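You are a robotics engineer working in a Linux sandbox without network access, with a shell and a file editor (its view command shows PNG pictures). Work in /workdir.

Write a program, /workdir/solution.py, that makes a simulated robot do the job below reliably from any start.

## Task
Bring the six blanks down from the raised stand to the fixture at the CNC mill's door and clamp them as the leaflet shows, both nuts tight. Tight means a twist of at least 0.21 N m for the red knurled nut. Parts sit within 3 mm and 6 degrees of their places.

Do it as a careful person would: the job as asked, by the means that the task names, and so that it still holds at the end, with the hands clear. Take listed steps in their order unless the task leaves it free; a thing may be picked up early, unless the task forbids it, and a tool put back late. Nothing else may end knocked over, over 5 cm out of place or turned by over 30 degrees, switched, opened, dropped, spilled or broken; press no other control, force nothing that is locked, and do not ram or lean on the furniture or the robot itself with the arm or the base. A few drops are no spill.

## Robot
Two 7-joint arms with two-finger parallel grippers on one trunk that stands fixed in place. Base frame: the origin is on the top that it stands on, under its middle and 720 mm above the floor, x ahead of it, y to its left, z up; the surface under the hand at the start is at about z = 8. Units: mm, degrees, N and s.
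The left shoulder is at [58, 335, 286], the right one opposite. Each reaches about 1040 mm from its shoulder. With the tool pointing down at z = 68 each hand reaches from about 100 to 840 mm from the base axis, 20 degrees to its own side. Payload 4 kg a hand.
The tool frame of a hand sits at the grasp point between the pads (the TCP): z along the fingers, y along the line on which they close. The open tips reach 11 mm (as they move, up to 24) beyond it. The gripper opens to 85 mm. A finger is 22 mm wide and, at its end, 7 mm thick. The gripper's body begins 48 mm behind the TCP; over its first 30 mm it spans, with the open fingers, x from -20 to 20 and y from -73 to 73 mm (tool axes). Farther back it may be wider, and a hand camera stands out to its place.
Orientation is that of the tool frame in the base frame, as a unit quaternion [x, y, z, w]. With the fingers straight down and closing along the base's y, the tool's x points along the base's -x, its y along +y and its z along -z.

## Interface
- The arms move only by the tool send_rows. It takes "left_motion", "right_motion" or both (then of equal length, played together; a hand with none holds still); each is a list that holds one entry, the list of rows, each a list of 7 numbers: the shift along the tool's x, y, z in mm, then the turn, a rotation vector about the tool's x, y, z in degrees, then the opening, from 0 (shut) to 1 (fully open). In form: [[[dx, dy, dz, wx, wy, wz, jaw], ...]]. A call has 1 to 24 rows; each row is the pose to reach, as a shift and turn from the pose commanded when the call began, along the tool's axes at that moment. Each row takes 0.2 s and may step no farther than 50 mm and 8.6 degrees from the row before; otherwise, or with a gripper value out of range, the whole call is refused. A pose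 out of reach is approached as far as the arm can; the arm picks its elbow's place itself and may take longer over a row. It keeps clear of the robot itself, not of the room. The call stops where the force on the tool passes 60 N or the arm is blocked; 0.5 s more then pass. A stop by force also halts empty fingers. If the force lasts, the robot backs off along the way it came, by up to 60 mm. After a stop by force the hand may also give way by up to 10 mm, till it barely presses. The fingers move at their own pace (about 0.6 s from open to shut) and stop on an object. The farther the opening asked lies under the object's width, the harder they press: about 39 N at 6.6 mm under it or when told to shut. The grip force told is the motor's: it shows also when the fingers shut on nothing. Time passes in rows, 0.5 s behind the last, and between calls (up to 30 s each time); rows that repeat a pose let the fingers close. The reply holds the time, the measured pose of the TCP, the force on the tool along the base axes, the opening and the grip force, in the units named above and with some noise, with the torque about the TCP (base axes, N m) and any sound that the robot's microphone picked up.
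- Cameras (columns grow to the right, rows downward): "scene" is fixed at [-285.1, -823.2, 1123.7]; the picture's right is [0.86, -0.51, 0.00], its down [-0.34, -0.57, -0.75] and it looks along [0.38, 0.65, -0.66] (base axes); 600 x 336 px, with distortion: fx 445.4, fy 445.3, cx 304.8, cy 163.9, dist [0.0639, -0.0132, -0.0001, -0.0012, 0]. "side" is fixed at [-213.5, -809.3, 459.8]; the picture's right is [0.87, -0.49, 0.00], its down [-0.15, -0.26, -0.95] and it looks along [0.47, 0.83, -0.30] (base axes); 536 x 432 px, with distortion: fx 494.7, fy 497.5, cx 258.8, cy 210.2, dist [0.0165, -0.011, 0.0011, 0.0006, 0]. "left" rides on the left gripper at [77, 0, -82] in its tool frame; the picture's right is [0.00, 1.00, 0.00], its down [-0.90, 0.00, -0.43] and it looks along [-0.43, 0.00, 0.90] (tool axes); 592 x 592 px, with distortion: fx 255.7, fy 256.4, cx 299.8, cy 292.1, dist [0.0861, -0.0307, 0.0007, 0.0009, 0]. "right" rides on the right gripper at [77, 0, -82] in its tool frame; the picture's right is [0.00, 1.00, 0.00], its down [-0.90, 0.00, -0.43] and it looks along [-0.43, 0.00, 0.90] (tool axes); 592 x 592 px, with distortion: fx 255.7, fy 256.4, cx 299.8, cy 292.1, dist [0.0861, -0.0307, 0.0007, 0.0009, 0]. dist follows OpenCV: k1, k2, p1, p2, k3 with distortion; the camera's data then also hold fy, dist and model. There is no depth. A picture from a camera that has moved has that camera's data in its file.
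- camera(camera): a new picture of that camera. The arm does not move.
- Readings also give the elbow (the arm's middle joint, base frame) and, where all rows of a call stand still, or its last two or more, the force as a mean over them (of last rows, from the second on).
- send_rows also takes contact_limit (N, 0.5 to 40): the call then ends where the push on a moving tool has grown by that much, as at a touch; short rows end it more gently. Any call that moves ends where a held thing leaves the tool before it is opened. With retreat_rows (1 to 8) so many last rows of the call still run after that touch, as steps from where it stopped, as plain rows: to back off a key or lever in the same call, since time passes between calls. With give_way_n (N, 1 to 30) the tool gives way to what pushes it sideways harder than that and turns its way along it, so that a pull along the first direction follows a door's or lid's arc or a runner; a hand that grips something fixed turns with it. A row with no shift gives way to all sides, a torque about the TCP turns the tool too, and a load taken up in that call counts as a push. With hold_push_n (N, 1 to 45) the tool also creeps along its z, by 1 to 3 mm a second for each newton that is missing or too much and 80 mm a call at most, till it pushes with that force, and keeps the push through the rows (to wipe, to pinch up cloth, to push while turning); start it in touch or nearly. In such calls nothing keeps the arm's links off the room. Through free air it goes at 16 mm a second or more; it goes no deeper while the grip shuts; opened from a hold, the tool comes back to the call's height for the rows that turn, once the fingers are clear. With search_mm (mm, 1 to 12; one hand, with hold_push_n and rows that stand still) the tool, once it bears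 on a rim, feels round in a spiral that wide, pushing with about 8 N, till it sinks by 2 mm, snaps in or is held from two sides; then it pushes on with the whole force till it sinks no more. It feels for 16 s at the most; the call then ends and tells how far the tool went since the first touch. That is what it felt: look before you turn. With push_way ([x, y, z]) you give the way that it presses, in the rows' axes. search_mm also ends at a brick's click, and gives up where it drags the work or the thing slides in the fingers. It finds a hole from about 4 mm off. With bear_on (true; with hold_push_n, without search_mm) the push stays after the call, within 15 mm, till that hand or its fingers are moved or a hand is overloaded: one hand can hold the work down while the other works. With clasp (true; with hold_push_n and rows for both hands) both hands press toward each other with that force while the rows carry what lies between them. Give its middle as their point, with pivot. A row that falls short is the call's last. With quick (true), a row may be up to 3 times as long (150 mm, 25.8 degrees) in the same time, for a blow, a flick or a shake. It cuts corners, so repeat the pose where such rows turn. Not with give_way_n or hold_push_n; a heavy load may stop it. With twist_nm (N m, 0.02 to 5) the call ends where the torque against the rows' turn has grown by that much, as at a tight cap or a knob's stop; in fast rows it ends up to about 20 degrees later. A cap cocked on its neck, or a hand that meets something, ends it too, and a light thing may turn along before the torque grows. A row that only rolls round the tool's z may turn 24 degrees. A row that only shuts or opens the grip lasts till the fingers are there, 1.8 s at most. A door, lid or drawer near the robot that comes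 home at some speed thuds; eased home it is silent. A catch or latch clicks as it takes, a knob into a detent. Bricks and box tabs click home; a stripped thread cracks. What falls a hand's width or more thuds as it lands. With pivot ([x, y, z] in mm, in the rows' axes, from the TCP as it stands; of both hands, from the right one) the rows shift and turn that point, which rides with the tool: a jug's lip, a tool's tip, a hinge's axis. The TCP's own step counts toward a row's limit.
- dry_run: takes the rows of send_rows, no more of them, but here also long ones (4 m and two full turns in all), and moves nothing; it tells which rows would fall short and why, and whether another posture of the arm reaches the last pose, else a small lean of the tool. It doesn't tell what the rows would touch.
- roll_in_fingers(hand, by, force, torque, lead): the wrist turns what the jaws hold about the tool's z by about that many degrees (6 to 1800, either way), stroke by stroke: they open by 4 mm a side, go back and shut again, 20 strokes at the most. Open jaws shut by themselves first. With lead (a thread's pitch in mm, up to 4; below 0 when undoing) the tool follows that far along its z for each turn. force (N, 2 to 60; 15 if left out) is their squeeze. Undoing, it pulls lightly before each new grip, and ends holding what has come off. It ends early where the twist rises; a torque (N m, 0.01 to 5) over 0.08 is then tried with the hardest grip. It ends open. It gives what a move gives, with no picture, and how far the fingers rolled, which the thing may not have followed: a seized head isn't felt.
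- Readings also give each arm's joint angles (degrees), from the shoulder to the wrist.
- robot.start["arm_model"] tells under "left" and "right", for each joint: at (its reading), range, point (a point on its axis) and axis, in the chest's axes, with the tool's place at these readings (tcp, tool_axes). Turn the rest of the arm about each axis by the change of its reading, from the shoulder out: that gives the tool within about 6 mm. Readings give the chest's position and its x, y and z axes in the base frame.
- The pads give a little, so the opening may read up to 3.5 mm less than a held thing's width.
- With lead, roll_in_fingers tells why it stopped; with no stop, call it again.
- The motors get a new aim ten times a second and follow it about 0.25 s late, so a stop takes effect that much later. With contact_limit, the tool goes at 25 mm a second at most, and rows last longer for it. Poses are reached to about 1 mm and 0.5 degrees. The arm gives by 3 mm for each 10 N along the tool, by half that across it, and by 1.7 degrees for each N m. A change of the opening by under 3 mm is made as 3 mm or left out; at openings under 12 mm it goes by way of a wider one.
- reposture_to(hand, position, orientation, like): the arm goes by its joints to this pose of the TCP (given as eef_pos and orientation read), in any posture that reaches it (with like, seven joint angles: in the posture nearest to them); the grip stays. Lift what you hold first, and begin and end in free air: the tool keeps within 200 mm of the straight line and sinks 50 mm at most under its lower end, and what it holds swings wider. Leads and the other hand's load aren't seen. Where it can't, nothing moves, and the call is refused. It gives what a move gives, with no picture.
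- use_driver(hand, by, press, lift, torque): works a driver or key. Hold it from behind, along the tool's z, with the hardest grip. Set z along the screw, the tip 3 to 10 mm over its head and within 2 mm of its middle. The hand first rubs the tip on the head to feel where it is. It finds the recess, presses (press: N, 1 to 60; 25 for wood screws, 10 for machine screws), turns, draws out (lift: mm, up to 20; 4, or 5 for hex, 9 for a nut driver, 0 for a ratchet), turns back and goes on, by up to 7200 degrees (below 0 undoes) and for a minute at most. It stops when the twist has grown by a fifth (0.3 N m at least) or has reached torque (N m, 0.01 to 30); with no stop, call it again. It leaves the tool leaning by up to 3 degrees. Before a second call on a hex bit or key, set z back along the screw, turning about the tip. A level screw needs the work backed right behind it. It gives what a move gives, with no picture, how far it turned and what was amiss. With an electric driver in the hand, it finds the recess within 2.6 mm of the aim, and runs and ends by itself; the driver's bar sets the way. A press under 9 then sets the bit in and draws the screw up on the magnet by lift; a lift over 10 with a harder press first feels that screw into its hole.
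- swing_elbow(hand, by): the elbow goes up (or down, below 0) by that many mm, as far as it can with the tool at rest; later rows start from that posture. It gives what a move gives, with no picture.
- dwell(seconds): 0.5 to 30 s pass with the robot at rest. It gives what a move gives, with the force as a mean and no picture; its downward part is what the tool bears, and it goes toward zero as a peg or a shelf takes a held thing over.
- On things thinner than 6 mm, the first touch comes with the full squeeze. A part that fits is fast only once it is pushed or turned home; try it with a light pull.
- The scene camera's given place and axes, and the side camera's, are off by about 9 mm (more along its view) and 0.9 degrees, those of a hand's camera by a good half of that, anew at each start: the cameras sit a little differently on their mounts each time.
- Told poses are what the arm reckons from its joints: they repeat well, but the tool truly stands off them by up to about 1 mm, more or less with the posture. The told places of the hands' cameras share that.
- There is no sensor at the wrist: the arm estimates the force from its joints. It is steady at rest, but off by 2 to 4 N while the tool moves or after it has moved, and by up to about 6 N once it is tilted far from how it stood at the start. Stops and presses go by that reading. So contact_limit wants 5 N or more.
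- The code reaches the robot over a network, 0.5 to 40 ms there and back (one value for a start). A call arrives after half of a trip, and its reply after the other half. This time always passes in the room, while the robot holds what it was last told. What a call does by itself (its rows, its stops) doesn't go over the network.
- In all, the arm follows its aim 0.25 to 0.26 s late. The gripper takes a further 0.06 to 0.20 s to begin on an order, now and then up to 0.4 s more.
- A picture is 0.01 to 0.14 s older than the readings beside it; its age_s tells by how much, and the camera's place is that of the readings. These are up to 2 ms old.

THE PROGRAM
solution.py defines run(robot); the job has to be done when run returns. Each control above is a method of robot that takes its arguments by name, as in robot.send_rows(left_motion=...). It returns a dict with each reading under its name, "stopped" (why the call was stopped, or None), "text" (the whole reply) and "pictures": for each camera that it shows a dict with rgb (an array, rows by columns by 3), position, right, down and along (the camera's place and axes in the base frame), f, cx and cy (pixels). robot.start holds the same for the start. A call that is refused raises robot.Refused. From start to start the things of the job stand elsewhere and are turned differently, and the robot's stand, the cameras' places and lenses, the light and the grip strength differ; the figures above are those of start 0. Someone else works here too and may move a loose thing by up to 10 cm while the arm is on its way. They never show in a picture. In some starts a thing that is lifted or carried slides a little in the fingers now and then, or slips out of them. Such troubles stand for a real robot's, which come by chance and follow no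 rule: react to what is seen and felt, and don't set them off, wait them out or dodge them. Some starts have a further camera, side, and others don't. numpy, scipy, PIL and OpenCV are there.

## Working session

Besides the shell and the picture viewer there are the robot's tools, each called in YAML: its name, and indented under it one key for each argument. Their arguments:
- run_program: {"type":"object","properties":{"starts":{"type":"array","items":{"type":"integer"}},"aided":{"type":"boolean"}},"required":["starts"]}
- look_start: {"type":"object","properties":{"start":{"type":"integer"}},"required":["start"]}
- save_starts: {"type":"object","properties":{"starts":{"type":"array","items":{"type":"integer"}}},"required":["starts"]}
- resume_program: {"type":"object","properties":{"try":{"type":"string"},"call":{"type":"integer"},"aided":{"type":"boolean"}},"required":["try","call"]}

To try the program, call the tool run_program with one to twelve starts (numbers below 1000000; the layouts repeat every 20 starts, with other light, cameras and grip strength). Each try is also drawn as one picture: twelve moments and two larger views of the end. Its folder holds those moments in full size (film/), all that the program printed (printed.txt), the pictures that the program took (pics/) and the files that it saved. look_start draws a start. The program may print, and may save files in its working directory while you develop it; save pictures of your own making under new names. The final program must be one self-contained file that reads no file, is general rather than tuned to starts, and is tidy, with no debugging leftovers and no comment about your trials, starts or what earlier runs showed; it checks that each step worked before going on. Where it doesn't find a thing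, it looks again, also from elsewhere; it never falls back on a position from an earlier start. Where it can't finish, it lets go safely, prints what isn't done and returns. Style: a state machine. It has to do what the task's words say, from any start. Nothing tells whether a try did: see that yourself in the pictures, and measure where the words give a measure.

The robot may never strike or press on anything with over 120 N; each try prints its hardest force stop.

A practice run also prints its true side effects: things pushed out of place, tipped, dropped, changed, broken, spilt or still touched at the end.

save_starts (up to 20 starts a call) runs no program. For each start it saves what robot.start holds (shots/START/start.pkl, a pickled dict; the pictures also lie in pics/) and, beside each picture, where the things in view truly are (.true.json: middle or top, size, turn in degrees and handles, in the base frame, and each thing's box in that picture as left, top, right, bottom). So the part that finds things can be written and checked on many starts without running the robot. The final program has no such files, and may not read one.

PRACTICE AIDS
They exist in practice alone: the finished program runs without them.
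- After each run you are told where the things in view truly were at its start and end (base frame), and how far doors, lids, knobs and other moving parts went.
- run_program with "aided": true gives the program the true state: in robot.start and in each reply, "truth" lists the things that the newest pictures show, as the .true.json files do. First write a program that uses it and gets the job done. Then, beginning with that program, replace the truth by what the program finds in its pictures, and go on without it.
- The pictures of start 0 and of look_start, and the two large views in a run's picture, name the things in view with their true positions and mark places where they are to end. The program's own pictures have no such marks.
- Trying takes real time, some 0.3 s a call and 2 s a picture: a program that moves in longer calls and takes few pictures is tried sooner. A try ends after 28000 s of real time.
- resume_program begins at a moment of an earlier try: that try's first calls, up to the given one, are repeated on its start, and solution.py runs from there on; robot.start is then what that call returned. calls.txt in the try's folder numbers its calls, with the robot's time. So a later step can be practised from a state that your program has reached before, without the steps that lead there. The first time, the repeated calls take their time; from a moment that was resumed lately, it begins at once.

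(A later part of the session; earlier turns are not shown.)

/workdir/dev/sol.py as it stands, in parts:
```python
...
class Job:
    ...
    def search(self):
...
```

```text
  FOUND 2.7s knurl[163.1 161.   15. ] tilt0@-127 m0.99 <red k err[-0.9  0.  -0. ] t0> | brass[248.4 285.3  89. ] tilt0@136 m0.92 <brass err[-0.6  1.3  0. ] t0> | steel[194.7 384.2  89. ] tilt0@-80 m0.90 <steel err[-0.3  0.2 -0. ] t0> | steel[196.  315.4  89. ] tilt0@-7 m0.80 <brass err[ 1.  -0.6 -0. ] t0> | bell [212.3 417.4 108. ] tilt0@-179 m0.73 <bell  err[-0.7  0.4  0. ] t0>
== CHOOSE t=274.2 call=214 wall=589 bell clamp over the brass blanks
== FINISH t=274.2 call=214 wall=589 bell clamp over the brass blanks
  280.7 r [ 280.1 -240.2  300.2  -60.1   -0.1] w84.8 g0.1 F[-0.5 -0.1  2.1] Tz0.04 q[ 96 -22  52 114  17  80  70] el154  
Not done: bell clamp over the brass blanks; knurled nut over the steel blanks; knurled nut over the brass blanks.

start 30: the program ran to its end; ended at 1203 s after 526 calls; force stops 0; side effects: none; picture: runs/010_start30/film.png
truly, at the start (base frame, mm): steel flange blank middle [204.0, 693.0, 111.0], turned -90.0 degrees; steel flange blank middle [204.0, 557.0, 111.0], turned -90.0 degrees; steel flange blank middle [276.0, 625.0, 111.0], turned -90.0 degrees; brass flange blank middle [204.0, 625.0, 111.0], turned -90.0 degrees; brass flange blank middle [276.0, 693.0, 111.0], turned -90.0 degrees; brass flange blank middle [276.0, 557.0, 111.0], turned -90.0 degrees; bell clamp middle [180.0, 173.0, 20.0], turned -75.0 degrees; bell clamp middle [274.0, 140.0, 20.0], turned 34.0 degrees; red knurled nut middle [14.0, 256.0, 10.0], turned -84.0 degrees; red knurled nut middle [68.0, 228.0, 10.0], turned 108.0 degrees; leaflet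 middle [552.0, -169.0, 133.0], turned -96.0 degrees; bench mill door middle [409.0, 648.0, 229.0], slid to 305.0 (shut 0.0, open 305.0)
truly, at the end (base frame, mm): steel flange blank middle [195.0, 447.0, 78.0], turned -95.0 degrees; steel flange blank middle [249.0, 416.0, 78.0], turned -115.0 degrees; steel flange blank middle [195.0, 385.0, 78.0], turned -145.0 degrees; brass flange blank middle [249.0, 284.0, 78.0], turned -100.0 degrees; brass flange blank middle [195.0, 253.0, 78.0], turned 8.0 degrees; brass flange blank middle [195.0, 316.0, 78.0], turned -55.0 degrees; bell clamp middle [212.0, 284.0, 93.0], turned -65.0 degrees; bell clamp middle [213.0, 416.0, 93.0], turned 93.0 degrees; red knurled nut middle [213.0, 284.0, 123.0], turned -59.0 degrees; red knurled nut middle [213.0, 416.0, 123.0], turned 51.0 degrees; leaflet middle [552.0, -169.0, 133.0], turned -96.0 degrees; bench mill door middle [409.0, 648.0, 229.0], slid to 305.0 (shut 0.0, open 305.0)
truly, parts that move: bench mill door slides from 0 (shut) to 305 (open) mm: 305 at the start, 305 to 305 on the way, 305 at the end
 2 55 -2 73  2] el2  ['hardest press of base, trunk or arm so far: 48 N', 'stops so far: 1']
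  1190.8 r [ 213.3  283.7  127.8 -105.4    0.1] w29.2 g29.0 F[-2.3 -1.1  1.1] Tz-0.1 q[77 52  3 55 -2 73  0] el1 {'twist_nm': 0.31} ['hardest press of base, trunk or arm so far: 48 N', 'stops so far: 1', 'stopped in row 3 (right hand): the torque grew by the amount asked']
== RELEASE t=1190.8 call=511 wall=2513 knurled nut over the brass blanks
  1191.8 r [ 213.3  283.7  127.7 -105.     0.1] w34.4 g0.1 F[-1.9 -1.   0.9] Tz0.03 q[77 52  3 55 -2 73  1] el1  ['hardest press of base, trunk or arm so far: 48 N', 'stops so far: 1']
  1193.5 r [ 213.   283.9  188.1 -105.     0.1] w34.4 g0.1 F[-2.  -1.   1.9] Tz0.14 q[77 50  3 49 -2 82  0] el2  ['hardest press of base, trunk or arm so far: 48 N', 'stops so far: 1']
  1194.4 r [ 213.   283.9  188.  -105.     0.1] w47.2 g0.1 F[-1.9 -1.   1.9] Tz0.14 q[77 50  3 49 -2 82  0] el2  ['hardest press of base, trunk or arm so far: 48 N', 'stops so far: 1']
== CHECK t=1194.4 call=514 wall=2518 knurled nut over the brass blanks
  PIC 53
  1195.8 r [ 192.1  205.8  207.7 -105.     0.2] w85.1 g0.1 F[-1.2 -1.6  0.6] Tz0.12 q[77 36  2 70 -1 73  0] el1  ['hardest press of base, trunk or arm so far: 48 N', 'stops so far: 1']
  PIC 54
  THERE False [-0.4 -0.   0. ] eig0.000 m0.79t1 m0.00t0 knurl[214.  415.5 127.9] tilt0@0 m0.00 <red k err[ 1.  -0.5 -0.1] t0>
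  THERE True [-0.2  1.5  3.1] eig0.102 m0.83t1 m0.67t0 knurl[213.6 283.5 127.9] tilt0@0 m0.00 <red k err[ 0.6 -0.5 -0.1] t0>
  1197.5 r [219.3 301.2 199.4 -95.   24.8] w85.1 g0.1 F[-3.   1.8  0.3] Tz-0.12 q[70 34 -5 82 -3 39 13] el18  ['hardest press of base, trunk or arm so far: 48 N', 'stops so far: 1']
  PIC 55
  THERE False [ 0.2 -1.3  3.6] eig0.008 m0.79t1 m0.00t0 m0.73t1 knurl[214.  415.5 127.9] tilt0@0 m0.00 <red k err[ 1.  -0.5 -0.1] t0>
  1199.8 r [239.2 239.8 210.5 -49.8  10.2] w85.1 g0.0 F[-1.4 -1.8  3. ] Tz0.02 q[ 59  41 -17  65   2  70  58] el47  ['hardest press of base, trunk or arm so far: 48 N', 'stops so far: 1']
  PIC 56
  THERE True [ 0.  -0.4  1. ] eig0.048 m0.79t1 m0.00t0 m0.73t1 m0.88t0 knurl[214.  415.5 127.9] tilt0@0 m0.00 <red k err[ 1.  -0.5 -0.1] t0>
== CHOOSE t=1199.8 call=524 wall=2531 
== FINISH t=1199.8 call=524 wall=2531 
  1203.2 r [ 278.4 -240.   298.6  -60.3    0.2] w85.1 g0.0 F[-0.1 -2.5  1.9] Tz0.16 q[ 24 -10   2 114   0  76  98] el7  ['hardest press of base, trunk or arm so far: 48 N', 'stops so far: 1']
The fixture is loaded and both nuts are tight.

start 31: the program ran to its end; ended at 1260 s after 494 calls; force stops 0; side effects: none; picture: runs/010_start31/film.png
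truly, at the start (base frame, mm): steel flange blank middle [204.0, 593.0, 111.0], turned -90.0 degrees; steel flange blank middle [204.0, 457.0, 111.0], turned -90.0 degrees; steel flange blank middle [276.0, 525.0, 111.0], turned -90.0 degrees; brass flange blank middle [204.0, 525.0, 111.0], turned -90.0 degrees; brass flange blank middle [276.0, 593.0, 111.0], turned -90.0 degrees; brass flange blank middle [276.0, 457.0, 111.0], turned -90.0 degrees; bell clamp middle [184.0, 32.0, 20.0], turned -137.0 degrees; bell clamp middle [156.0, -83.0, 20.0], turned 177.0 degrees; red knurled nut middle [25.0, 163.0, 10.0], turned 94.0 degrees; red knurled nut middle [214.0, -115.0, 10.0], turned -5.0 degrees; bench mill door middle [408.0, 548.0, 229.0], slid to 305.0 (shut 0.0, open 305.0)
truly, at the end (base frame, mm): steel flange blank middle [195.0, 347.0, 78.0], turned -135.0 degrees; steel flange blank middle [195.0, 285.0, 78.0], turned -90.0 degrees; steel flange blank middle [249.0, 316.0, 78.0], turned -124.0 degrees; brass flange blank middle [195.0, 215.0, 78.0], turned -165.0 degrees; brass flange blank middle [195.0, 153.0, 78.0], turned -20.0 degrees; brass flange blank middle [249.0, 184.0, 78.0], turned -160.0 degrees; bell clamp middle [212.0, 316.0, 93.0], turned -141.0 degrees; bell clamp middle [213.0, 183.0, 93.0], turned -164.0 degrees; red knurled nut middle [213.0, 316.0, 123.0], turned 57.0 degrees; red knurled nut middle [213.0, 184.0, 123.0], turned -38.0 degrees; leaflet middle [449.0, -274.0, 133.0], turned -103.0 degrees; bench mill door middle [408.0, 548.0, 229.0], slid to 305.0 (shut 0.0, open 305.0)
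truly, parts that move: bench mill door slides from 0 (shut) to 305 (open) mm: 305 at the start, 305 to 305 on the way, 305 at the end
el75  
  1234.4 r [213.5 182.4 127.8 -87.6  -0.1] w29.7 g21.5 F[-1.2 -0.3  1.2] Tz0.01 q[ 64  40 -17  81  13  60  10] el51 {'twist_nm': 0.31} 
  1237.8 r [214.  183.2 128.1 -31.9   0. ] w29.7 g22.1 F[1.  2.3 0.2] Tz-0.09 q[ 56  43 -31  81  24  62  57] el92  
  1241.3 r [214.1 182.8 128.4 -54.9   0.2] w29.1 g21.9 F[-1.6 -2.1  1.7] Tz-0.19 q[ 59  42 -25  81  19  61  37] el76 {'twist_nm': 0.31} ['stopped in row 11 (right hand): the torque grew by the amount asked']
  1243.5 r [214.1 183.2 128.4 -39.7   0. ] w30.0 g21.9 F[-0.5  1.6  0.4] Tz-0.2 q[ 57  42 -29  81  22  62  50] el87  
  1246.0 r [213.8 183.2 128.2 -54.8   0. ] w29.1 g21.6 F[0.1 0.5 1.8] Tz-0.17 q[ 59  42 -26  81  19  61  37] el76 {'twist_nm': 0.31} ['stopped in row 8 (right hand): the torque grew by the amount asked']
  1248.1 r [213.5 183.6 128.3 -46.7  -0. ] w29.7 g22.2 F[1.7 1.8 0.6] Tz-0.12 q[ 58  42 -28  81  21  62  44] el82  
  1249.7 r [213.8 183.3 128.2 -55.1   0.3] w29.1 g21.8 F[-0.3 -0.3  1.3] Tz-0.2 q[ 59  42 -26  81  19  61  37] el77 {'twist_nm': 0.31} ['stopped in row 5 (right hand): the torque grew by the amount asked']
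== RELEASE t=1249.7 call=482 wall=2531 knurled nut over the brass blanks
  1250.5 r [213.7 183.3 128.1 -54.6   0.3] w34.4 g0.1 F[-0.3 -0.1  0.1] Tz-0.14 q[ 59  42 -26  81  19  61  38] el77  
  1252.1 r [213.5 183.9 188.1 -54.6   0.4] w34.4 g0.0 F[-1.7  0.  -1.3] Tz-0.18 q[ 58  38 -27  76  17  70  39] el74  
  1253.0 r [213.5 183.9 188.  -54.6   0.5] w47.3 g0.2 F[-2.5  0.  -1.3] Tz-0.18 q[ 58  38 -27  76  17  70  40] el75  
== CHECK t=1253.0 call=485 wall=2535 knurled nut over the brass blanks
  PIC 53
  1254.3 r [260.1 117.8 208.5 -55.    0.4] w85.1 g0.0 F[-1.2  1.6 -0.8] Tz-0.1 q[ 48  31 -28  84  15  68  46] el72  
  PIC 54
  THERE False [0.3 0.2 0.2] eig0.000 m0.95t1 m0.00t0 knurl[213.2 314.3 127.8] tilt0@0 m0.00 <red k err[ 0.2 -1.7 -0.2] t0>
  THERE True [ 1.  -0.3 -2. ] eig0.095 m0.89t1 m0.77t0 knurl[213.4 182.3 127.8] tilt0@0 m0.00 <red k err[ 0.4 -1.7 -0.2] t0>
  1256.6 r [216.8 200.1 200.2 -94.7  24.8] w85.1 g0.1 F[-1.   0.6 -0.1] Tz-0.11 q[ 55  24 -21 102   6  31   9] el51  
  PIC 55
  THERE True [ 0.4  0.1 -0.4] eig0.041 m0.95t1 m0.00t0 m0.78t1 knurl[213.2 314.3 127.8] tilt0@0 m0.00 <red k err[ 0.2 -1.7 -0.2] t0>
== CHOOSE t=1256.6 call=492 wall=2544 
== FINISH t=1256.6 call=492 wall=2544 
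  1259.8 r [ 278.9 -240.4  298.8  -60.1    0.4] w85.1 g0.0 F[-1.   0.9 -0.1] Tz-0.18 q[  7  -9 -12 113  -2  76 102] el12  
The fixture is loaded and both nuts are tight.

start 32: the program ran to its end; ended at 786 s after 392 calls; force stops 0; side effects: none; picture: runs/010_start32/film.png
truly, at the start (base frame, mm): steel flange blank middle [204.0, 593.0, 111.0], turned -90.0 degrees; steel flange blank middle [204.0, 457.0, 111.0], turned -90.0 degrees; steel flange blank middle [276.0, 525.0, 111.0], turned -90.0 degrees; brass flange blank middle [204.0, 525.0, 111.0], turned -90.0 degrees; brass flange blank middle [276.0, 593.0, 111.0], turned -90.0 degrees; brass flange blank middle [276.0, 457.0, 111.0], turned -90.0 degrees; bell clamp middle [131.0, 85.0, 20.0], turned 87.0 degrees; bell clamp middle [287.0, -134.0, 20.0], turned -155.0 degrees; red knurled nut middle [190.0, 27.0, 10.0], turned 77.0 degrees; red knurled nut middle [189.0, -45.0, 10.0], turned 9.0 degrees; bench mill door middle [409.0, 548.0, 229.0], slid to 305.0 (shut 0.0, open 305.0)
truly, at the end (base frame, mm): steel flange blank middle [195.0, 347.0, 78.0], turned -134.0 degrees; steel flange blank middle [195.0, 285.0, 78.0], turned -85.0 degrees; steel flange blank middle [249.0, 316.0, 78.0], turned -125.0 degrees; brass flange blank middle [195.0, 215.0, 78.0], turned -60.0 degrees; brass flange blank middle [195.0, 153.0, 78.0], turned -29.0 degrees; brass flange blank middle [249.0, 184.0, 78.0], turned -160.0 degrees; bell clamp middle [212.0, 184.0, 93.0], turned 87.0 degrees; bell clamp middle [213.0, 316.0, 93.0], turned -142.0 degrees; red knurled nut middle [213.0, 184.0, 123.0], turned 18.0 degrees; red knurled nut middle [213.0, 316.0, 123.0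], turned -96.0 degrees; leaflet middle [549.0, -284.0, 133.0], turned -102.0 degrees; bench mill door middle [409.0, 548.0, 229.0], slid to 305.0 (shut 0.0, open 305.0)
truly, parts that move: bench mill door slides from 0 (shut) to 305 (open) mm: 305 at the start, 305 to 305 on the way, 305 at the end
-32.5   0. ] w29.6 g23.9 F[0.9 1.2 0.8] Tz0.04 q[69 39 -8 81  6 60 70] el27  
  763.7 r [213.8 182.7 128.3 -67.4  -0.3] w30.0 g24.2 F[2.2 0.4 0.4] Tz0.07 q[73 39  0 81  0 60 39] el5 {'twist_nm': 0.41000000000000003} 
  766.2 r [213.5 183.7 128.5 -39.7   0. ] w30.0 g23.8 F[1.5 2.1 0.2] Tz0.02 q[70 39 -6 81  4 60 64] el22  
  768.4 r [213.6 183.4 128.2 -58.    0.1] w29.2 g23.6 F[-0.4 -0.1  0.5] Tz-0.07 q[72 39 -2 82  1 59 48] el11 {'twist_nm': 0.41000000000000003} ['stopped in row 9 (right hand): the torque grew by the amount asked']
  770.4 r [213.5 183.7 128.  -46.6   0.2] w29.6 g23.2 F[0.5 1.1 1.3] Tz0.02 q[70 39 -5 82  4 59 57] el19  
  772.2 r [213.7 183.2 128.1 -59.7   0.1] w29.2 g24.2 F[ 0.8 -1.2  1.2] Tz0.05 q[72 39 -2 82  2 59 46] el11 {'twist_nm': 0.31} ['stopped in row 7 (right hand): the torque grew by the amount asked']
  774.1 r [213.9 183.1 128.1 -53.3  -0.2] w29.2 g23.7 F[2.  0.9 1.2] Tz0.02 q[71 39 -4 81  3 60 51] el16  
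  775.7 r [213.1 183.9 128.1 -58.8   0.1] w29.2 g24.2 F[ 0.4 -1.   1.4] Tz-0.09 q[72 39 -3 81  2 59 46] el14 {'twist_nm': 0.31} ['stopped in row 3 (right hand): the torque grew by the amount asked']
== RELEASE t=775.7 call=379 wall=1506 knurled nut over the brass blanks
  776.6 r [213.  183.9 128.  -58.8   0.1] w34.4 g0.0 F[-0.6 -1.2  1.4] Tz-0.01 q[72 39 -3 81  2 59 46] el14  
  778.1 r [213.3 183.8 187.8 -58.8   0.2] w34.4 g0.1 F[-0.4 -0.7  0. ] Tz-0.05 q[71 35 -3 76  2 68 46] el14  
  779.0 r [213.3 183.8 187.8 -58.8   0.2] w47.4 g0.0 F[-0.3 -0.7  0.1] Tz-0.04 q[71 35 -3 76  2 68 46] el14  
== CHECK t=779.0 call=382 wall=1511 knurled nut over the brass blanks
  PIC 53
  780.4 r [254.1 115.5 209.  -58.9   0.1] w85.1 g0.1 F[ 0.9 -0.4  0.5] Tz-0.05 q[64 28 -4 85  2 67 53] el16  
  PIC 54
  THERE False [0.8 0.7 0.5] eig0.000 m0.88t1 m0.00t0 knurl[212.5 314.6 127.9] tilt0@0 m0.00 <red k err[-0.5 -1.4 -0.1] t0>
  THERE True [-0.1  0.9  2.6] eig0.115 m0.85t1 m0.70t0 knurl[213.1 182.6 127.9] tilt0@0 m0.00 <red k err[ 0.1 -1.4 -0.1] t0>
  782.7 r [218.1 199.4 199.2 -94.8  25. ] w85.1 g0.1 F[ 0.7 -1.9  1.5] Tz-0.09 q[ 70  22   1 102 -13  32  26] el4  
  PIC 55
  THERE True [ 0.3 -0.6  2.4] eig0.032 m0.88t1 m0.00t0 m0.81t0 knurl[212.5 314.6 127.9] tilt0@0 m0.00 <red k err[-0.5 -1.4 -0.1] t0>
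== CHOOSE t=782.7 call=389 wall=1522 
== FINISH t=782.7 call=389 wall=1522 
  785.9 r [ 279.  -240.1  299.9  -60.1    0.3] w85.1 g0.1 F[ 0.8 -0.3  1. ] Tz-0.03 q[ 40 -10  15 114   2  76  94] el27  
The fixture is loaded and both nuts are tight.

start 33: the program ran to its end; ended at 970 s after 467 calls; force stops 0; side effects: none; picture: runs/010_start33/film.png
truly, at the start (base frame, mm): steel flange blank middle [204.0, 693.0, 111.0], turned -90.0 degrees; steel flange blank middle [204.0, 557.0, 111.0], turned -90.0 degrees; steel flange blank middle [276.0, 625.0, 111.0], turned -90.0 degrees; brass flange blank middle [204.0, 625.0, 111.0], turned -90.0 degrees; brass flange blank middle [276.0, 693.0, 111.0], turned -90.0 degrees; brass flange blank middle [276.0, 557.0, 111.0], turned -90.0 degrees; bell clamp middle [331.0, 143.0, 20.0], turned -179.0 degrees; bell clamp middle [163.0, 17.0, 20.0], turned 106.0 degrees; red knurled nut middle [216.0, 162.0, 10.0], turned 6.0 degrees; red knurled nut middle [71.0, 193.0, 10.0], turned -172.0 degrees; bench mill door middle [408.0, 648.0, 229.0], slid to 305.0 (shut 0.0, open 305.0); leaflet middle [520.0, -177.0, 133.0], turned -101.0 degrees
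truly, at the end (base frame, mm): steel flange blank middle [195.0, 447.0, 78.0], turned -95.0 degrees; steel flange blank middle [249.0, 416.0, 78.0], turned -115.0 degrees; steel flange blank middle [195.0, 385.0, 78.0], turned -145.0 degrees; brass flange blank middle [249.0, 284.0, 78.0], turned -100.0 degrees; brass flange blank middle [195.0, 253.0, 78.0], turned 10.0 degrees; brass flange blank middle [195.0, 316.0, 78.0], turned -55.0 degrees; bell clamp middle [213.0, 284.0, 93.0], turned -137.0 degrees; bell clamp middle [212.0, 416.0, 93.0], turned 105.0 degrees; red knurled nut middle [213.0, 416.0, 123.0], turned -39.0 degrees; red knurled nut middle [213.0, 284.0, 123.0], turned 146.0 degrees; leaflet middle [520.0, -177.0, 133.0], turned -101.0 degrees; bench mill door middle [408.0, 648.0, 229.0], slid to 305.0 (shut 0.0, open 305.0)
truly, parts that move: bench mill door slides from 0 (shut) to 305 (open) mm: 305 at the start, 305 to 305 on the way, 305 at the end
-0.4  1.4  1.1] Tz0.05 q[ 84  52  20  56 -16  74  27] el42 {'twist_nm': 0.41000000000000003} ['stopped in row 3 (right hand): the torque grew by the amount asked']
  951.6 r [213.6 283.2 128.5 -89.4   0. ] w30.1 g39.8 F[ 1.9  2.4 -0.7] Tz0.05 q[ 84  53  20  55 -17  75  24] el42  
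  952.5 r [213.5 282.8 128.4 -90.8   0.1] w30.1 g39.8 F[0.4 2.1 1. ] Tz-0.17 q[ 84  52  21  56 -17  74  22] el44 {'twist_nm': 0.41000000000000003} ['stopped in row 3 (right hand): the torque grew by the amount asked']
  954.2 r [213.5 283.7 128.6 -96.2   0.1] w30.1 g39.5 F[1.3 0.8 1.1] Tz-0.15 q[ 85  53  22  56 -18  74  17] el46  
  956.6 r [ 213.7  284.1  128.5 -110.5   -0.2] w29.1 g40.1 F[1.2 1.6 0.2] Tz-0.28 q[ 85  53  24  55 -20  76   4] el51 {'twist_nm': 0.41000000000000003} ['stopped in row 7 (right hand): the torque grew by the amount asked']
== RELEASE t=956.6 call=451 wall=1890 knurled nut over the brass blanks
  957.7 r [ 213.7  284.1  128.5 -110.4   -0.2] w35.2 g0.0 F[ 1.2  1.2 -0.3] Tz-0.03 q[ 85  53  24  55 -20  76   4] el51  
  959.2 r [ 214.   284.4  188.7 -110.4   -0.2] w35.2 g0.0 F[-0.2  1.1 -0.6] Tz0.01 q[ 84  51  24  48 -18  84   3] el44  
  960.5 r [ 214.   284.4  188.7 -110.4   -0.2] w48.0 g0.0 F[-0.1  1.2 -0.6] Tz0.01 q[ 84  51  24  48 -18  84   3] el44  
== CHECK t=960.5 call=454 wall=1895 knurled nut over the brass blanks
  PIC 59
  961.9 r [ 185.9  209.3  208.5 -110.4   -0.1] w85.1 g0.0 F[ 0.9  2.6 -1. ] Tz-0.08 q[ 90  38  25  70 -16  75   4] el54  
  PIC 60
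  THERE False [1.2 0.8 0.1] eig0.000 m0.86t1 m0.00t0 knurl[211.8 415.6 128. ] tilt0@0 m0.00 <red k err[-1.2 -0.4 -0. ] t0>
  THERE True [-0.  -1.1 -4.7] eig0.090 m0.89t1 m0.67t0 knurl[213.  283.6 128. ] tilt0@0 m0.00 <red k err[ 0.  -0.4 -0. ] t0>
  963.8 r [217.9 300.6 199.6 -94.8  24.7] w85.1 g0.1 F[-2.3  1.5 -0.1] Tz-0.16 q[ 83  34  15  83 -22  41  27] el32  
  PIC 61
  THERE False [ 0.9  1.5 -2.6] eig0.012 m0.86t1 m0.00t0 m0.80t1 knurl[211.8 415.6 128. ] tilt0@0 m0.00 <red k err[-1.2 -0.4 -0. ] t0>
  966.0 r [238.6 241.3 210.3 -49.8  10.3] w85.1 g0.0 F[ 0.2  2.1 -0.5] Tz0.1 q[ 70  39   4  66 -13  71  68] el4  
  PIC 62
  THERE True [ 0.9  1.4 -2.2] eig0.051 m0.86t1 m0.00t0 m0.80t1 m0.85t0 knurl[211.8 415.6 128. ] tilt0@0 m0.00 <red k err[-1.2 -0.4 -0. ] t0>
== CHOOSE t=966.0 call=464 wall=1910 
== FINISH t=966.0 call=464 wall=1910 
  969.6 r [ 278.8 -240.1  299.6  -59.9   -0.1] w85.1 g0.2 F[-0.2  3.5 -1. ] Tz-0.17 q[ 50 -11  23 114   5  76  91] el43  
The fixture is loaded and both nuts are tight.
```

```bash
cd /workdir && for d in runs/010_*; do echo "## $d"; grep -E "^[A-Z_]+:" $d/printed.txt | cut -c1-170 | uniq -c; grep -c DRY $d/printed.txt; grep -c search_mm $d/printed.txt;  done 2>&1 | paste -sd' ' | sed 's/## /\n/g' | tr -s ' '
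```

```text
runs/010_start21 2 RUN_DOWN: the right hand did not get to its aim: None 1 RECOVER: the right hand did not get to its aim: None 1 RUN_DOWN: the right hand did not get to its aim: None 1 RECOVER: the right hand did not get to its aim: None 0 0 
runs/010_start22 4 APPROACH: the steel blank is not as it was last seen 3 CHOOSE: no steel blank is in sight and in reach 0 0 
runs/010_start23 1 CHECK: 413.78523372171367 is not a number from -400 to 400 13 CHECK: no clear way for the left hand 132 0 
runs/010_start24 1 CHECK: not seen in place: bell clamp over the brass blanks 1 GRIP: the knurled nut slipped 5 0 
runs/010_start25 5 1 
runs/010_start27 1 TIGHTEN: the nut does not come tight 1 RECOVER: the right hand did not get to its aim: None 1 TIGHTEN: the right hand did not get to its aim: None 1 RECOVER: the right hand did not get to its aim: None 4 0 
runs/010_start28 1 APPROACH: the brass blank is not as it was last seen 1 TIGHTEN: the nut does not come tight 0 1 
runs/010_start29 4 CHOOSE: no bell clamp is in sight and in reach 0 0 
runs/010_start30 1 GRIP: the bell clamp slipped 1 TIGHTEN: the right hand did not get to its aim: None 1 RECOVER: the right hand did not get to its aim: None 2 1 
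runs/010_start31 1 TIGHTEN: the right hand did not get to its aim: None 1 RECOVER: the right hand did not get to its aim: None 1 TIGHTEN: the nut does not come tight 1 RECOVER: the right hand did not get to its aim: None 0 1 
runs/010_start32 1 APPROACH: 459.6516498784499 is not a number from -400 to 400 1 GRIP: the knurled nut slipped 4 0 
runs/010_start33 1 CHECK: 402.4465467993509 is not a number from -400 to 400 1 TIGHTEN: the nut does not come tight 1 RECOVER: the right hand did not get to its aim: None 1 APPROACH: the knurled nut is not as it was last seen 0 2
```

```bash
cd /workdir && grep -h "HELD" runs/010_*/printed.txt | grep -v same | sed -E 's/  HELD //; s/(steel|brass|bell |knurl)\[[^]]*\] tilt[0-9]+@-?[0-9]+//g' | cut -c1-190; echo; grep -h HELD runs/010_*/printed.txt | grep same | python3 -c "
import sys,re,numpy as np
E=[[float(x) for x in re.search(r'err\[(.*?)\]',l).group(1).split()]+[float(re.search(r' t(\d+)>',l).group(1))] for l in sys.stdin]
E=np.array(E); print(len(E),E.std(0),abs(E).max(0))"; grep -n -m1 -B6 -A3 "hardest press" runs/010_start30/printed.txt | cut -c1-260
```

```text
was [-0.3  0.  15.7] 25.1 now [-1.5 -0.2 16.4] 25.7   m0.96 <steel err[ 0.8  1.  -0.8] t0> PRIOR  m0.00 <steel err[0.2 0.2 0.4] t0>
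was [ 0.   0.  16.6] 25.0 now [-1.4 -0.5 17.6] 24.6   m0.95 <steel err[ 0.2  1.9 -2. ] t0> PRIOR  m0.00 <steel err[-0.5  1.2 -0.5] t0>
was [-0.8  0.  16.8] 25.0 now [-1.8 -1.2 17.3] 25.4   m0.86 <steel err[-0.1  1.6 -0.7] t0> PRIOR  m0.00 <steel err[-1.   0.6  0.2] t0>
was [ 0.2  0.  16.6] 25.1 now [-0.9 -0.  18.1] 24.9   m0.83 <red k err[ 0.6 -0.6 -2.1] t0> PRIOR  m0.00 <red k err[ 0.4 -0.3 -0.3] t0>
was [-0.1  0.  15.8] 9.7 now [-1.4 -0.2 17.1] 9.6   m0.88 <red k err[-0.4 -1.  -1.4] t1> PRIOR  m0.00 <red k err[-0.1 -0.   0. ] t1>
was [-0.2  0.  16.3] 24.9 now [-1.2 -0.6 16.9] 25.4   m0.87 <steel err[ 0.3  0.3 -1.2] t0> PRIOR  m0.00 <steel err[-0.6 -0.1 -0.2] t0>
was [ 0.7  0.  16.6] 25.0 now [-0.5 -0.2 16.9] 25.6   m0.89 <steel err[ 0.4  0.1 -0.6] t1> PRIOR  m0.00 <steel err[-0.1 -0.9  0.3] t1>
was [-0.1  0.  15.7] 24.8 now [-1.3  0.5 16.4] 24.3   m0.98 <steel err[-0.2 -0.1 -1. ] t0> PRIOR  m0.00 <steel err[ 0.1 -0.9  0.2] t0>
was [ 0.   0.  15.9] 20.0 now [-1.2  0.4 17.1] 19.9   m0.85 <red k err[ 1.5  0.2 -2. ] t0> PRIOR  m0.00 <red k err[ 0.7  0.  -0.4] t0>
was [-0.2  0.  15.8] 20.1 now [-1.2  0.5 17.1] 19.9   m0.85 <red k err[ 1.2 -1.2 -1.2] t1> PRIOR  m0.00 <red k err[ 0.6 -1.2  0.3] t1>
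was [-0.2  0.  16.1] 25.2 now [-1.9  0.7 17.2] 25.0   m0.94 <steel err[ 0.6  1.  -1.3] t0> PRIOR  m0.00 <steel err[ 0.6 -0.3  0.3] t0>
was [-0.1  0.  16.1] 24.8 now [-2.7  0.4 18.1] 24.3   m0.98 <steel err[ 0.2  1.3 -2.7] t0> PRIOR  m0.00 <steel err[ 0.2 -0.2  0.1] t0>
was [-0.9  0.  15.7] 25.2 now [-2.   0.5 16.7] 24.7   m0.96 <steel err[-0.6  0.9 -1.5] t0> PRIOR  m0.00 <steel err[-0.2  0.2 -0.2] t0>
was [ 0.7  0.  15.5] 45.0 now [ 1.9  0.1 15.1] 45.3   m0.77 <bell  err[-0.3 -0.   1.4] t0> PRIOR  m0.00 <bell  err[-0.8 -0.1  0.2] t0>
was [-0.   0.  16.1] 25.2 now [-1.2  0.2 17.2] 25.0   m0.84 <red k err[ 0.2  0.4 -1.6] t0> PRIOR  m0.00 <red k err[-0.4  0.7 -0.2] t0>
was [-0.3  0.  15.8] 25.2 now [-1.3  0.4 17. ] 25.0   m0.85 <red k err[ 1.1  0.3 -1.6] t1> PRIOR  m0.00 <red k err[ 0.6  0.4 -0.1] t1>
was [ 0.5  0.  16.3] 24.8 now [-0.9 -0.4 17.1] 25.6   m0.93 <steel err[ 0.8  1.3 -1.8] t0> PRIOR  m0.00 <steel err[ 0.1  0.4 -0.5] t0>
was [-0.1  0.  16. ] 24.9 now [-1.5 -1.1 16. ] 25.5   m0.91 <steel err[ 0.9  1.7 -0.6] t0> PRIOR  m0.00 <steel err[-0.4  0.6  0.1] t0>
was [ 0.1  0.  15.9] 49.9 now [-0.4 -0.5 17. ] 50.0   m0.80 <bell  err[-0.5  0.7 -1.3] t0> PRIOR  m0.00 <bell  err[-0.8  0.2 -0.2] t0>
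was [ 0.3  0.  16.4] 25.3 now [-1.   0.7 16.3] 25.6   m0.93 <steel err[-0.8  2.  -1.1] t0> PRIOR  m0.00 <steel err[ 0.2  1.  -0.6] t0>
was [-0.2  0.  15.9] 24.7 now [-1.  -0.5 17.1] 24.5   m0.90 <red k err[ 0.4 -1.7 -2. ] t1> PRIOR  m0.00 <red k err[ 0.8 -1.3 -0.5] t1>
was [-0.8  0.  15.9] 25.2 now [-1.8 -0.5 17. ] 25.1   m0.87 <red k err[ 0.5 -1.7 -1.1] t0> PRIOR  m0.00 <red k err[ 0.6 -1.   0.4] t0>
was [-0.1  0.  16.3] 25.0 now [-0.1 -0.5 17.5] 24.9   m0.84 <bell  err[-0.3 -0.5 -0.8] t0> PRIOR  m0.00 <bell  err[ 0.4 -0.7  0.3] t0>
was [ 0.1  0.  16.6] 25.2 now [-2.3 -0.2 18.6] 24.6   m0.95 <steel err[ 1.4  1.7 -3.3] t0> PRIOR  m0.00 <steel err[ 0.9  0.7 -0.5] t0>
was [-0.3  0.  16.7] 25.3 now [-1.8  0.3 16.9] 25.8   m0.88 <steel err[-0.5  1.7 -0.6] t0> PRIOR  m0.00 <steel err[0.1 0.4 0.2] t0>
was [ 0.2  0.  16.4] -19.8 now [-0.8 -0.1 17.4] -19.7   m0.76 <red k err[-0.6  0.  -0.3] t1> PRIOR  m0.00 <red k err[ 0.7 -0.2  0.3] t1>
was [ 0.   0.  15.9] 24.6 now [-0.8 -0.2 16.7] 25.0   m0.84 <steel err[ 0.9 -2.2 -1. ] t0> PRIOR  m0.00 <steel err[ 1.1 -1.8  0.1] t0>
was [-0.1  0.  16.4] 25.0 now [-1.2  0.4 17. ] 25.4   m0.90 <steel err[-0.3  0.6 -0.9] t0> PRIOR  m0.00 <steel err[-0.1 -0.4  0.1] t0>
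was [-0.4  0.  16.5] 24.9 now [ 1.3  0.4 16.4] 24.7   m0.95 <brass err[ 0.5 -0.   1.7] t0> PRIOR  m0.00 <brass err[-1.   0.4  1. ] t0>
was [ 0.4  0.  16. ] 25.1 now [-0.2 -1.1 16.1] 24.9   m0.86 <bell  err[ 1.2 -2.5 -1.1] t0> PRIOR  m0.00 <bell  err[ 1.5 -1.3 -0.7] t0>
was [-0.2  0.  15.5] 25.1 now [-1.  -0.8 16.2] 25.0   m0.80 <red k err[ 1.3 -2.2 -1.7] t0> PRIOR  m0.00 <red k err[ 1.4 -1.3 -0.7] t0>
was [-0.2  0.  15.9] 20.1 now [-0.3 -0.8 16.9] 19.9   m0.87 <red k err[ 2.3 -1.9 -2. ] t0> PRIOR  m0.00 <red k err[ 2.8 -1.4 -1. ] t0>
was [-0.5  0.  15.8] 24.8 now [-1.9  0.  19. ] 24.5   m0.97 <steel err[-0.7  0.4  1. ] t0> PRIOR  m0.00 <steel err[-0.6  0.5  4.4] t0>
was [ 0.1  0.  15.8] 24.8 now [-1.6  0.  17.3] 24.8   m0.95 <brass err[-1.  -1.4 -1.4] t0> PRIOR  m0.00 <brass err[-0.3 -0.8  0.7] t0>
was [ 0.2  0.  16. ] 20.0 now [-3.1 -0.4 19. ] 19.8   m0.83 <red k err[ 3.3 -0.8 -4.3] t1> PRIOR  m0.00 <red k err[ 1.4  0.1 -0.3] t1>
was [ 0.1  0.  15.3] 24.9 now [-0.9 -0.6 16.3] 24.7   m0.88 <red k err[ 1.7 -2.1 -2.1] t1> PRIOR  m0.00 <red k err[ 1.9 -1.3 -0.8] t1>
was [ 0.2  0.  16.1] 24.9 now [-1.1  0.2 16.4] 25.5   m0.95 <steel err[ 0.2  1.7 -1.4] t0> PRIOR  m0.00 <steel err[ 0.1  0.6 -0.6] t0>

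67 [0.6330118  0.96351578 0.43477179 0.44376325] [1.8 2.1 1.8 2. ]
463-  782.8 r [ 213.5  415.5  128.1 -132.4   15.1] w28.8 g28.7 F[-26.2  -8.4   1.4] Tz0.28 q[ 82  64   2  32   7  72 -36] el3 {'twist_nm': 0.3} ['right hand out of reach, approached as far as the arm can: row 10 (row 10: the arm would meet the other arm; short
464-  787.6 r [213.9 414.7 129.1 -64.6  15. ] w29.2 g28.6 F[-18.   -9.3   5.9] Tz0.16 q[ 70  66 -19  28   8  75  38] el33  ['the right wrist leant on something, up to 24 N']
465-  790.1 r [ 214.4  416.5  128.8 -133.5   15.4] w29.2 g28.7 F[-25.2  -7.3   4.1] Tz0.27 q[ 82  64   2  32   7  72 -37] el3 {'twist_nm': 0.3} ['right hand out of reach, approached as far as the arm can: row 10 (row 10: the arm would meet the other arm; short
466-  794.7 r [214.6 413.5 127.7 -64.3  14.3] w28.8 g28.4 F[-18.7 -10.6   5.6] Tz0.11 q[ 70  66 -18  28   8  76  38] el31  ['the right wrist leant on something, up to 14 N']
467-  797.2 r [ 211.9  414.4  127.3 -132.5   14.6] w28.8 g28.9 F[-25.8  -9.7   2. ] Tz0.17 q[ 82  64   2  32   7  72 -36] el3 {'twist_nm': 0.3} ['right hand out of reach, approached as far as the arm can: row 10 (row 10: the arm would meet the other arm; short
468-  802.2 r [214.1 414.4 128.  -64.9  14.6] w28.8 g28.6 F[-18.2 -11.7   5.5] Tz0.15 q[ 70  66 -18  29   8  75  37] el31  ['the right wrist leant on something, up to 13 N']
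469:  804.7 r [ 217.   419.3  128.8 -133.5   15.6] w28.8 g28.9 F[-22.4   3.4   4.1] Tz0.03 q[ 82  64   2  31   7  72 -36] el3 {'twist_nm': 0.3} ['right hand out of reach, approached as far as the arm can: row 10 (row 10: the arm would meet the other arm; short
470-  809.1 r [215.6 411.2 127.6 -64.5  14.1] w28.8 g29.0 F[-13.3 -10.6   4. ] Tz0.33 q[ 70  66 -18  29   8  75  38] el31  ['the left upper arm leant on something, up to 21 N', 'hardest press of base, trunk or arm so far: 34 N']
471-  811.8 r [ 215.8  418.1  128.9 -135.2   15.1] w28.8 g28.8 F[-0.4  3.7  2.2] Tz0.09 q[ 82  64   2  30   7  73 -38] el4 {'twist_nm': 0.3} ['right hand out of reach, approached as far as the arm can: row 10 (row 10: the arm would meet the other arm; short by
472-  815.7 r [214.2 413.9 126.2 -65.4  14.6] w30.1 g29.3 F[-0.1  1.4  1.1] Tz0.0 q[ 70  66 -18  28   8  76  37] el34  ['hardest press of base, trunk or arm so far: 48 N', 'stops so far: 1']
```

```bash
cd /workdir && c(){ sed -E "s/\{'twist_nm': ([0-9.]{3,4})[0-9]*\}/tw\1/; s/\['stopped in row ([0-9]+) [^]]*\]/STOP\1/; s/ +/ /g" | cut -c1-$1; }; echo "--21"; grep -m1 -B9 -A9 "RUN_DOWN: the right" runs/010_start21/printed.txt | c 330; echo "--27";  grep -m1 -B30 -A5 "TIGHTEN: the nut" runs/010_start27/printed.txt | c 200
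```

```text
--21
 363.5 r [213.2 416. 128. -65. 14.7] w28.7 g24.8 F[ 8.8 8.4 -1.8] Tz0.05 q[ 82 66 37 30 -45 80 51] el49 
 365.6 r [ 213.6 416. 128.2 -115.3 15.2] w28.7 g25.3 F[ 8.3 5.5 -1.4] Tz-0.21 q[ 93 65 50 38 -44 73 0] el87 tw0.3 ['right hand out of reach, approached as far as the arm can: row 8 (row 8: the arm would meet the other arm; short by 1.0 mm and 10.0 degrees)']
 369.2 r [213.5 415.4 128.1 -65.3 15. ] w28.7 g24.8 F[ 9.6 8.5 -1.3] Tz-0.06 q[ 82 66 37 30 -45 79 51] el50 
 371.7 r [ 213.1 415.2 127.9 -116.1 15. ] w28.7 g25.2 F[11.3 6.2 -1.5] Tz-0.15 q[ 93 65 50 38 -44 73 -1] el85 tw0.3 ['right hand out of reach, approached as far as the arm can: row 8 (row 8: the arm would meet the other arm; short by 1.0 mm and 9.0 degrees)']
 375.7 r [213.5 415.5 127.9 -65.2 15.1] w29.2 g24.5 F[10.1 9.1 -1. ] Tz-0.01 q[ 82 66 36 30 -44 79 51] el48 
 377.8 r [ 213.3 415.7 127.9 -115.6 15.2] w29.2 g25.5 F[ 9.8 7.9 -0.4] Tz-0.07 q[ 93 65 49 39 -43 72 0] el84 tw0.3 ['right hand out of reach, approached as far as the arm can: row 8 (row 8: the arm would meet the other arm; short by 1.0 mm and 9.0 degrees)']
 381.4 r [213.4 415.4 128.4 -65.3 14.9] w29.2 g24.6 F[11.3 7.9 -1.1] Tz0.03 q[ 82 66 36 29 -44 80 51] el46 
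 383.5 r [ 213.4 415.6 128.3 -115.8 14.8] w29.2 g25.0 F[13.3 7.4 -0.2] Tz-0.08 q[ 92 65 47 38 -41 72 -1] el79 tw0.3 ['right hand out of reach, approached as far as the arm can: row 8 (row 8: the arm would meet the other arm; short by 1.0 mm and 9.0 degrees)']
 385.6 r [ 207.1 414.1 127.9 -115.3 14.1] w38.8 g1.3 F[2.6 1.1 0.1] Tz-0.05 q[ 92 65 46 37 -40 74 -2] el76 ['right hand out of reach, approached as far as the arm can: row 1 (row 1: the arm would meet the other arm; short by 3.0 mm and 0.0 degrees)']
RUN_DOWN: the right hand did not get to its aim: None
== RECOVER t=385.6 call=258 wall=763 knurled nut over the steel blanks
 386.5 r [ 204.4 414.6 127.4 -115.4 14. ] w44.0 g0.5 F[-0.3 1.1 -0.4] Tz-0.05 q[ 92 65 46 38 -41 73 -2] el75 
 387.6 r [ 204. 414.3 156.9 -115.3 14. ] w44.0 g0.0 F[-2.3 -0.1 -0.8] Tz0.05 q[ 91 64 46 33 -40 78 -3] el68 
 389.0 r [ 204.1 414.3 156.9 -115.3 14. ] w85.2 g0.1 F[-1.5 -0.2 -0.3] Tz0.01 q[ 92 64 46 33 -39 78 -4] el70 
 PIC 45
 FOUND 0.6s brass[195.2 315.3 89. ] tilt0@77 m0.90 <brass err[ 0.2 -0.7 -0. ] t0> | knurl[213.2 416.6 135.2] tilt0@-112 m0.88 <red k err[0.2 0.6 1.2] t0> | steel[195.1 447.6 89. ] tilt0@-48 m0.83 <steel err[ 0.1 0.6 -0. ] t0> | steel[248.6 416.2 89. ] tilt0@87 m0.74 <steel err[-0.4 0.2 -0. ] t0> | bell [211.9 282.1 107.9] tilt0@
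== CHOOSE t=389.0 call=262 wall=769 knurled nut over the steel blanks
== RUN_DOWN t=389.0 call=262 wall=769 knurled nut over the steel blanks
 392.0 r [212.7 415.4 162.7 -65. 15.3] w37.6 g0.0 F[-2.4 0.5 -0.4] Tz0.12 q[ 80 65 31 24 -40 84 48] el32 
--27
 511.6 r [ 213. 365.7 127. -143.4 9.4] w28.9 g28.7 F[14.2 17. -1.3] Tz0.01 q[ 97 66 61 41 -49 82 -25] el112 tw0.3 ['right hand out of reach, approached as far as the arm can: row 15 (row 15: the arm w
== TIGHTEN t=511.6 call=275 wall=954 knurled nut over the steel blanks
 516.5 r [212.6 367.3 129.3 -35.8 10.1] w29.2 g28.6 F[11.9 19.1 -0.2] Tz-0.06 q[ 81 66 37 30 -44 88 81] el49 
 520.0 r [213.5 367.8 129. -70.4 10.1] w29.2 g28.5 F[15.1 20.5 -0.8] Tz-0.12 q[ 88 62 45 44 -46 78 51] el84 tw0.41 
 523.2 r [213.6 366.6 130.1 -42.7 9.7] w28.9 g29.1 F[13.5 14.9 -1.7] Tz-0.11 q[ 83 64 38 34 -43 85 75] el57 
 526.7 r [213.7 367. 129.7 -77.6 10.1] w28.9 g29.5 F[14.3 17.1 -1. ] Tz-0.05 q[ 90 61 45 46 -46 77 44] el89 tw0.41 
 529.8 r [214.2 366.4 130.3 -50. 10. ] w29.2 g29.0 F[12.5 15.1 0.5] Tz-0.15 q[ 84 63 38 37 -42 83 69] el61 
 533.4 r [214. 366.3 130. -83.5 10. ] w29.2 g29.3 F[15.3 11.4 2.3] Tz0.06 q[ 90 61 45 46 -45 76 38] el90 tw0.41 
 536.5 r [214.1 366.5 128.3 -56.2 9.8] w28.9 g28.7 F[12.1 13.8 -0.3] Tz-0.02 q[ 85 62 38 39 -42 81 63] el64 
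 540.0 r [213.9 366.7 127.8 -90.6 9.7] w28.9 g28.3 F[12.3 11.3 0.4] Tz-0.09 q[ 91 61 46 47 -44 75 31] el92 tw0.41 
 543.8 r [211.6 368.2 127.4 -34.6 9.9] w29.2 g28.8 F[11. 17.5 -0.8] Tz-0.13 q[ 81 66 34 30 -40 87 81] el43 
 547.3 r [212.9 369.2 127.3 -69.4 10. ] w28.9 g28.6 F[13.1 18.3 -0.6] Tz0.02 q[ 87 61 40 43 -43 77 51] el74 tw0.41 
 550.3 r [212.1 368.2 127.8 -41.6 10. ] w28.9 g28.7 F[13.6 18.2 -0.8] Tz-0.09 q[ 81 64 33 33 -39 85 75] el47 
 554.2 r [213.2 369. 127.5 -76.6 10. ] w28.9 g28.6 F[14.5 18.8 -1.4] Tz-0.09 q[ 88 61 41 44 -42 76 44] el77 tw0.41 
 557.1 r [213.2 367.3 127.8 -48.6 9.9] w28.9 g28.8 F[12.9 14.8 0.8] Tz-0.07 q[ 82 63 33 36 -38 82 69] el52 
 560.6 r [213.7 367.9 127.6 -83.6 9.8] w28.9 g28.7 F[12.4 12.9 -0.7] Tz-0.07 q[ 89 60 41 46 -41 75 37] el79 tw0.31 
 563.6 r [213.9 366.5 127.7 -56. 9.7] w28.9 g28.9 F[14.1 17.3 -1.6] Tz-0.14 q[ 83 62 33 39 -38 80 62] el55 
 567.9 r [213.9 366.6 127.4 -90.6 9.7] w28.9 g28.7 F[13.7 13.1 -0.6] Tz-0.13 q[ 90 60 42 46 -40 74 29] el82 tw0.31 
 571.5 r [211.6 368.2 127.2 -34.5 10.1] w29.2 g28.8 F[12.6 16.1 -0.8] Tz-0.14 q[ 80 66 29 29 -36 87 80] el36 
 575.4 r [212.9 369.2 127. -69.6 10.1] w29.2 g29.0 F[14.8 18.6 -0.7] Tz0.01 q[ 86 60 35 43 -38 76 49] el63 tw0.31 
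 578.7 r [212.8 367.9 127.5 -41.8 10. ] w28.9 g29.1 F[13.1 16.6 -1.3] Tz-0.02 q[ 80 64 28 33 -34 84 74] el39 
 582.2 r [213.5 368.5 127.5 -76.7 10.1] w28.9 g28.6 F[14.5 20.2 -0.8] Tz-0.05 q[ 87 60 36 45 -37 75 42] el68 tw0.31 
 585.2 r [213.4 367.2 128. -49. 9.7] w28.9 g28.5 F[12.2 14.1 -0.7] Tz-0.14 q[ 81 62 28 36 -34 81 67] el44 
 589.5 r [213.8 367.3 127.6 -83.9 10. ] w28.9 g28.5 F[14.8 16.1 -0.2] Tz-0.12 q[ 88 59 37 46 -37 74 35] el72 tw0.31 
 592.7 r [214. 366.5 127.8 -56.2 9.8] w28.9 g28.8 F[12.5 11.4 0.4] Tz-0.04 q[ 82 61 29 39 -34 79 61] el47 
 596.2 r [213.8 366.4 127.4 -90.6 9.7] w28.9 g28.9 F[11.9 11.4 -0.1] Tz-0.25 q[ 89 59 38 47 -37 73 28] el75 tw0.31 
 600.3 r [211.4 368.2 127.1 -34.7 9.8] w29.2 g28.7 F[11.3 15.5 0.5] Tz-0.03 q[ 78 65 23 29 -30 86 78] el27 
 603.9 r [212.7 369.2 126.9 -69.7 10.1] w29.2 g28.7 F[16.3 19.8 -0.5] Tz0.05 q[ 85 60 31 43 -34 75 48] el57 tw0.31 
 607.0 r [212.4 367.9 127.9 -41.6 10. ] w28.9 g28.1 F[11.1 13.8 1.8] Tz-0.15 q[ 79 63 24 33 -31 83 73] el33 
 610.5 r [213.4 368.5 127.7 -76.8 10.1] w28.9 g28.7 F[12.4 16.5 -0.3] Tz-0.02 q[ 86 59 32 45 -34 74 41] el60 tw0.31 
TIGHTEN: the nut does not come tight
== RECOVER t=610.5 call=303 wall=1120 knurled nut over the steel blanks
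 612.1 r [213.6 368.5 127.6 -76.7 10.1] w34.8 g0.0 F[-1.3 -0.3 -0.6] Tz-0.11 q[ 86 59 32 45 -34 74 41] el60 
 613.4 r [200.9 363.1 153.7 -76.3 9.1] w34.8 g0.0 F[-0.4 0.3 -0.2] Tz0.04 q[ 86 58 31 42 -33 79 39] el53 
RECOVER: the right hand did not get to its aim: None
== RECOVER t=613.4 call=305 wall=1124 knurled nut over the steel blanks
```

```bash
cd /workdir && c(){ sed -E "s/ w[0-9.]+ g.*Tz[-0-9.]+//; s/ +/ /g" | cut -c1-$1; }; echo "--23"; grep -m1 -B400 "is not a number" runs/010_start23/printed.txt | grep -E "^  [0-9.]+ l " | grep -v contact | c 220 | awk '{k=$3 $4; if (NR<8 || NR%3==0) print}' | tail -22; echo "--30";  grep -E "^  [0-9.]+ l " runs/010_start30/printed.txt | tail -4 | c 250
```

```text
--23
 5.4 l [231.2 599.6 299.6 -0. -0.1] q[ -35 2 24 103 -1 75 -121] el2 
 9.0 l [211.1 581. 250.4 -90.1 -14.8] q[-45 12 25 104 -10 79 -16] el25 
 12.2 l [ 200.3 528.8 230. -170. 0. ] q[-37 -5 17 123 2 62 43] el17 
 15.4 l [211. 479.8 200.3 110. 20.4] q[-34 5 36 125 -17 68 149] el16 
 17.7 l [218.8 379.2 189. 65. 24.8] q[-20 7 20 128 -13 69 163] el10 
 23.4 l [ 98.9 820. 289.5 150.1 -0. ] q[-57 31 50 75 -23 85 134] el100 
 53.3 l [276.5 623.9 182.3 119.8 25.1] q[-47 28 34 101 -32 78 154] el75 
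 58.6 l [275.5 624. 121.8 119.8 25.2] q[-50 34 31 106 -36 70 159] el80 
 64.7 l [193.7 383.1 112.8 64.9 25.5] q[-28 17 18 137 -16 53 175] el26 
 71.0 l [193.6 383.8 147.7 65. 25.3] q[-49 12 -6 133 -10 59 164] el14 
 75.5 l [202.3 556.4 181.8 99.5 25.1] q[-66 20 8 111 -14 73 161] el9 
 82.5 l [203.6 557.1 182.1 99.8 24.8] q[-66 20 7 111 -14 73 160] el8 
 87.2 l [248.1 413.7 107.9 75. 24.3] q[-49 22 -6 129 -13 51 158] el19 
 92.9 l [248.7 414.1 147.9 75. 24. ] q[-49 16 -6 126 -12 60 155] el16 
 98.0 l [204.1 691.9 167.3 110.3 25. ] q[-73 34 10 89 -17 80 158] el19 
 106.0 l [194.7 445.1 182.2 104.9 25. ] q[-64 6 5 130 -16 66 154] el2 
 112.2 l [194.3 446.7 87.7 104.9 25. ] q[-66 22 4 137 -23 44 164] el2 
 116.0 l [173.3 523.6 167.2 104.9 24.7] q[-70 16 8 120 -14 67 161] el9 
 124.0 l [203.4 624.4 122.5 169.8 24.9] q[-76 21 17 127 -43 48 135] el28 
 131.4 l [194.6 252.7 180. -85.1 25.2] q[-84 -83 -45 130 -33 100 -43] el535 {'hand': 'left', 'by': 369.4161869679442} ['left hand out of reach, approached as far as the arm can: row 1']
 137.1 l [194.6 251.7 87.7 -85.2 25. ] q[ -89 -101 -47 138 -45 108 -35] el567 
 141.1 l [200.5 171.6 167.5 -85.6 17.2] q[-86 -89 -40 124 -41 117 -44] el552 
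--30
 202.1 l [ 253.7 336.7 234.4 -178.1 10.6] q[ 34 -25 21 135 14 59 -22] el111 
 205.8 l [228.6 410.1 199.5 80.1 25.1] q[ 79 -70 61 126 33 89 65] el447 
 209.4 l [228.9 410.2 199.5 80.2 25. ] q[ 72 -13 115 126 -4 68 142] el72 {'hand': 'left', 'by': 264.4310519192758} 
 213.3 l [101.3 820.7 290.3 150. 0.1] q[ 70 -29 143 74 17 82 104] el69 
```

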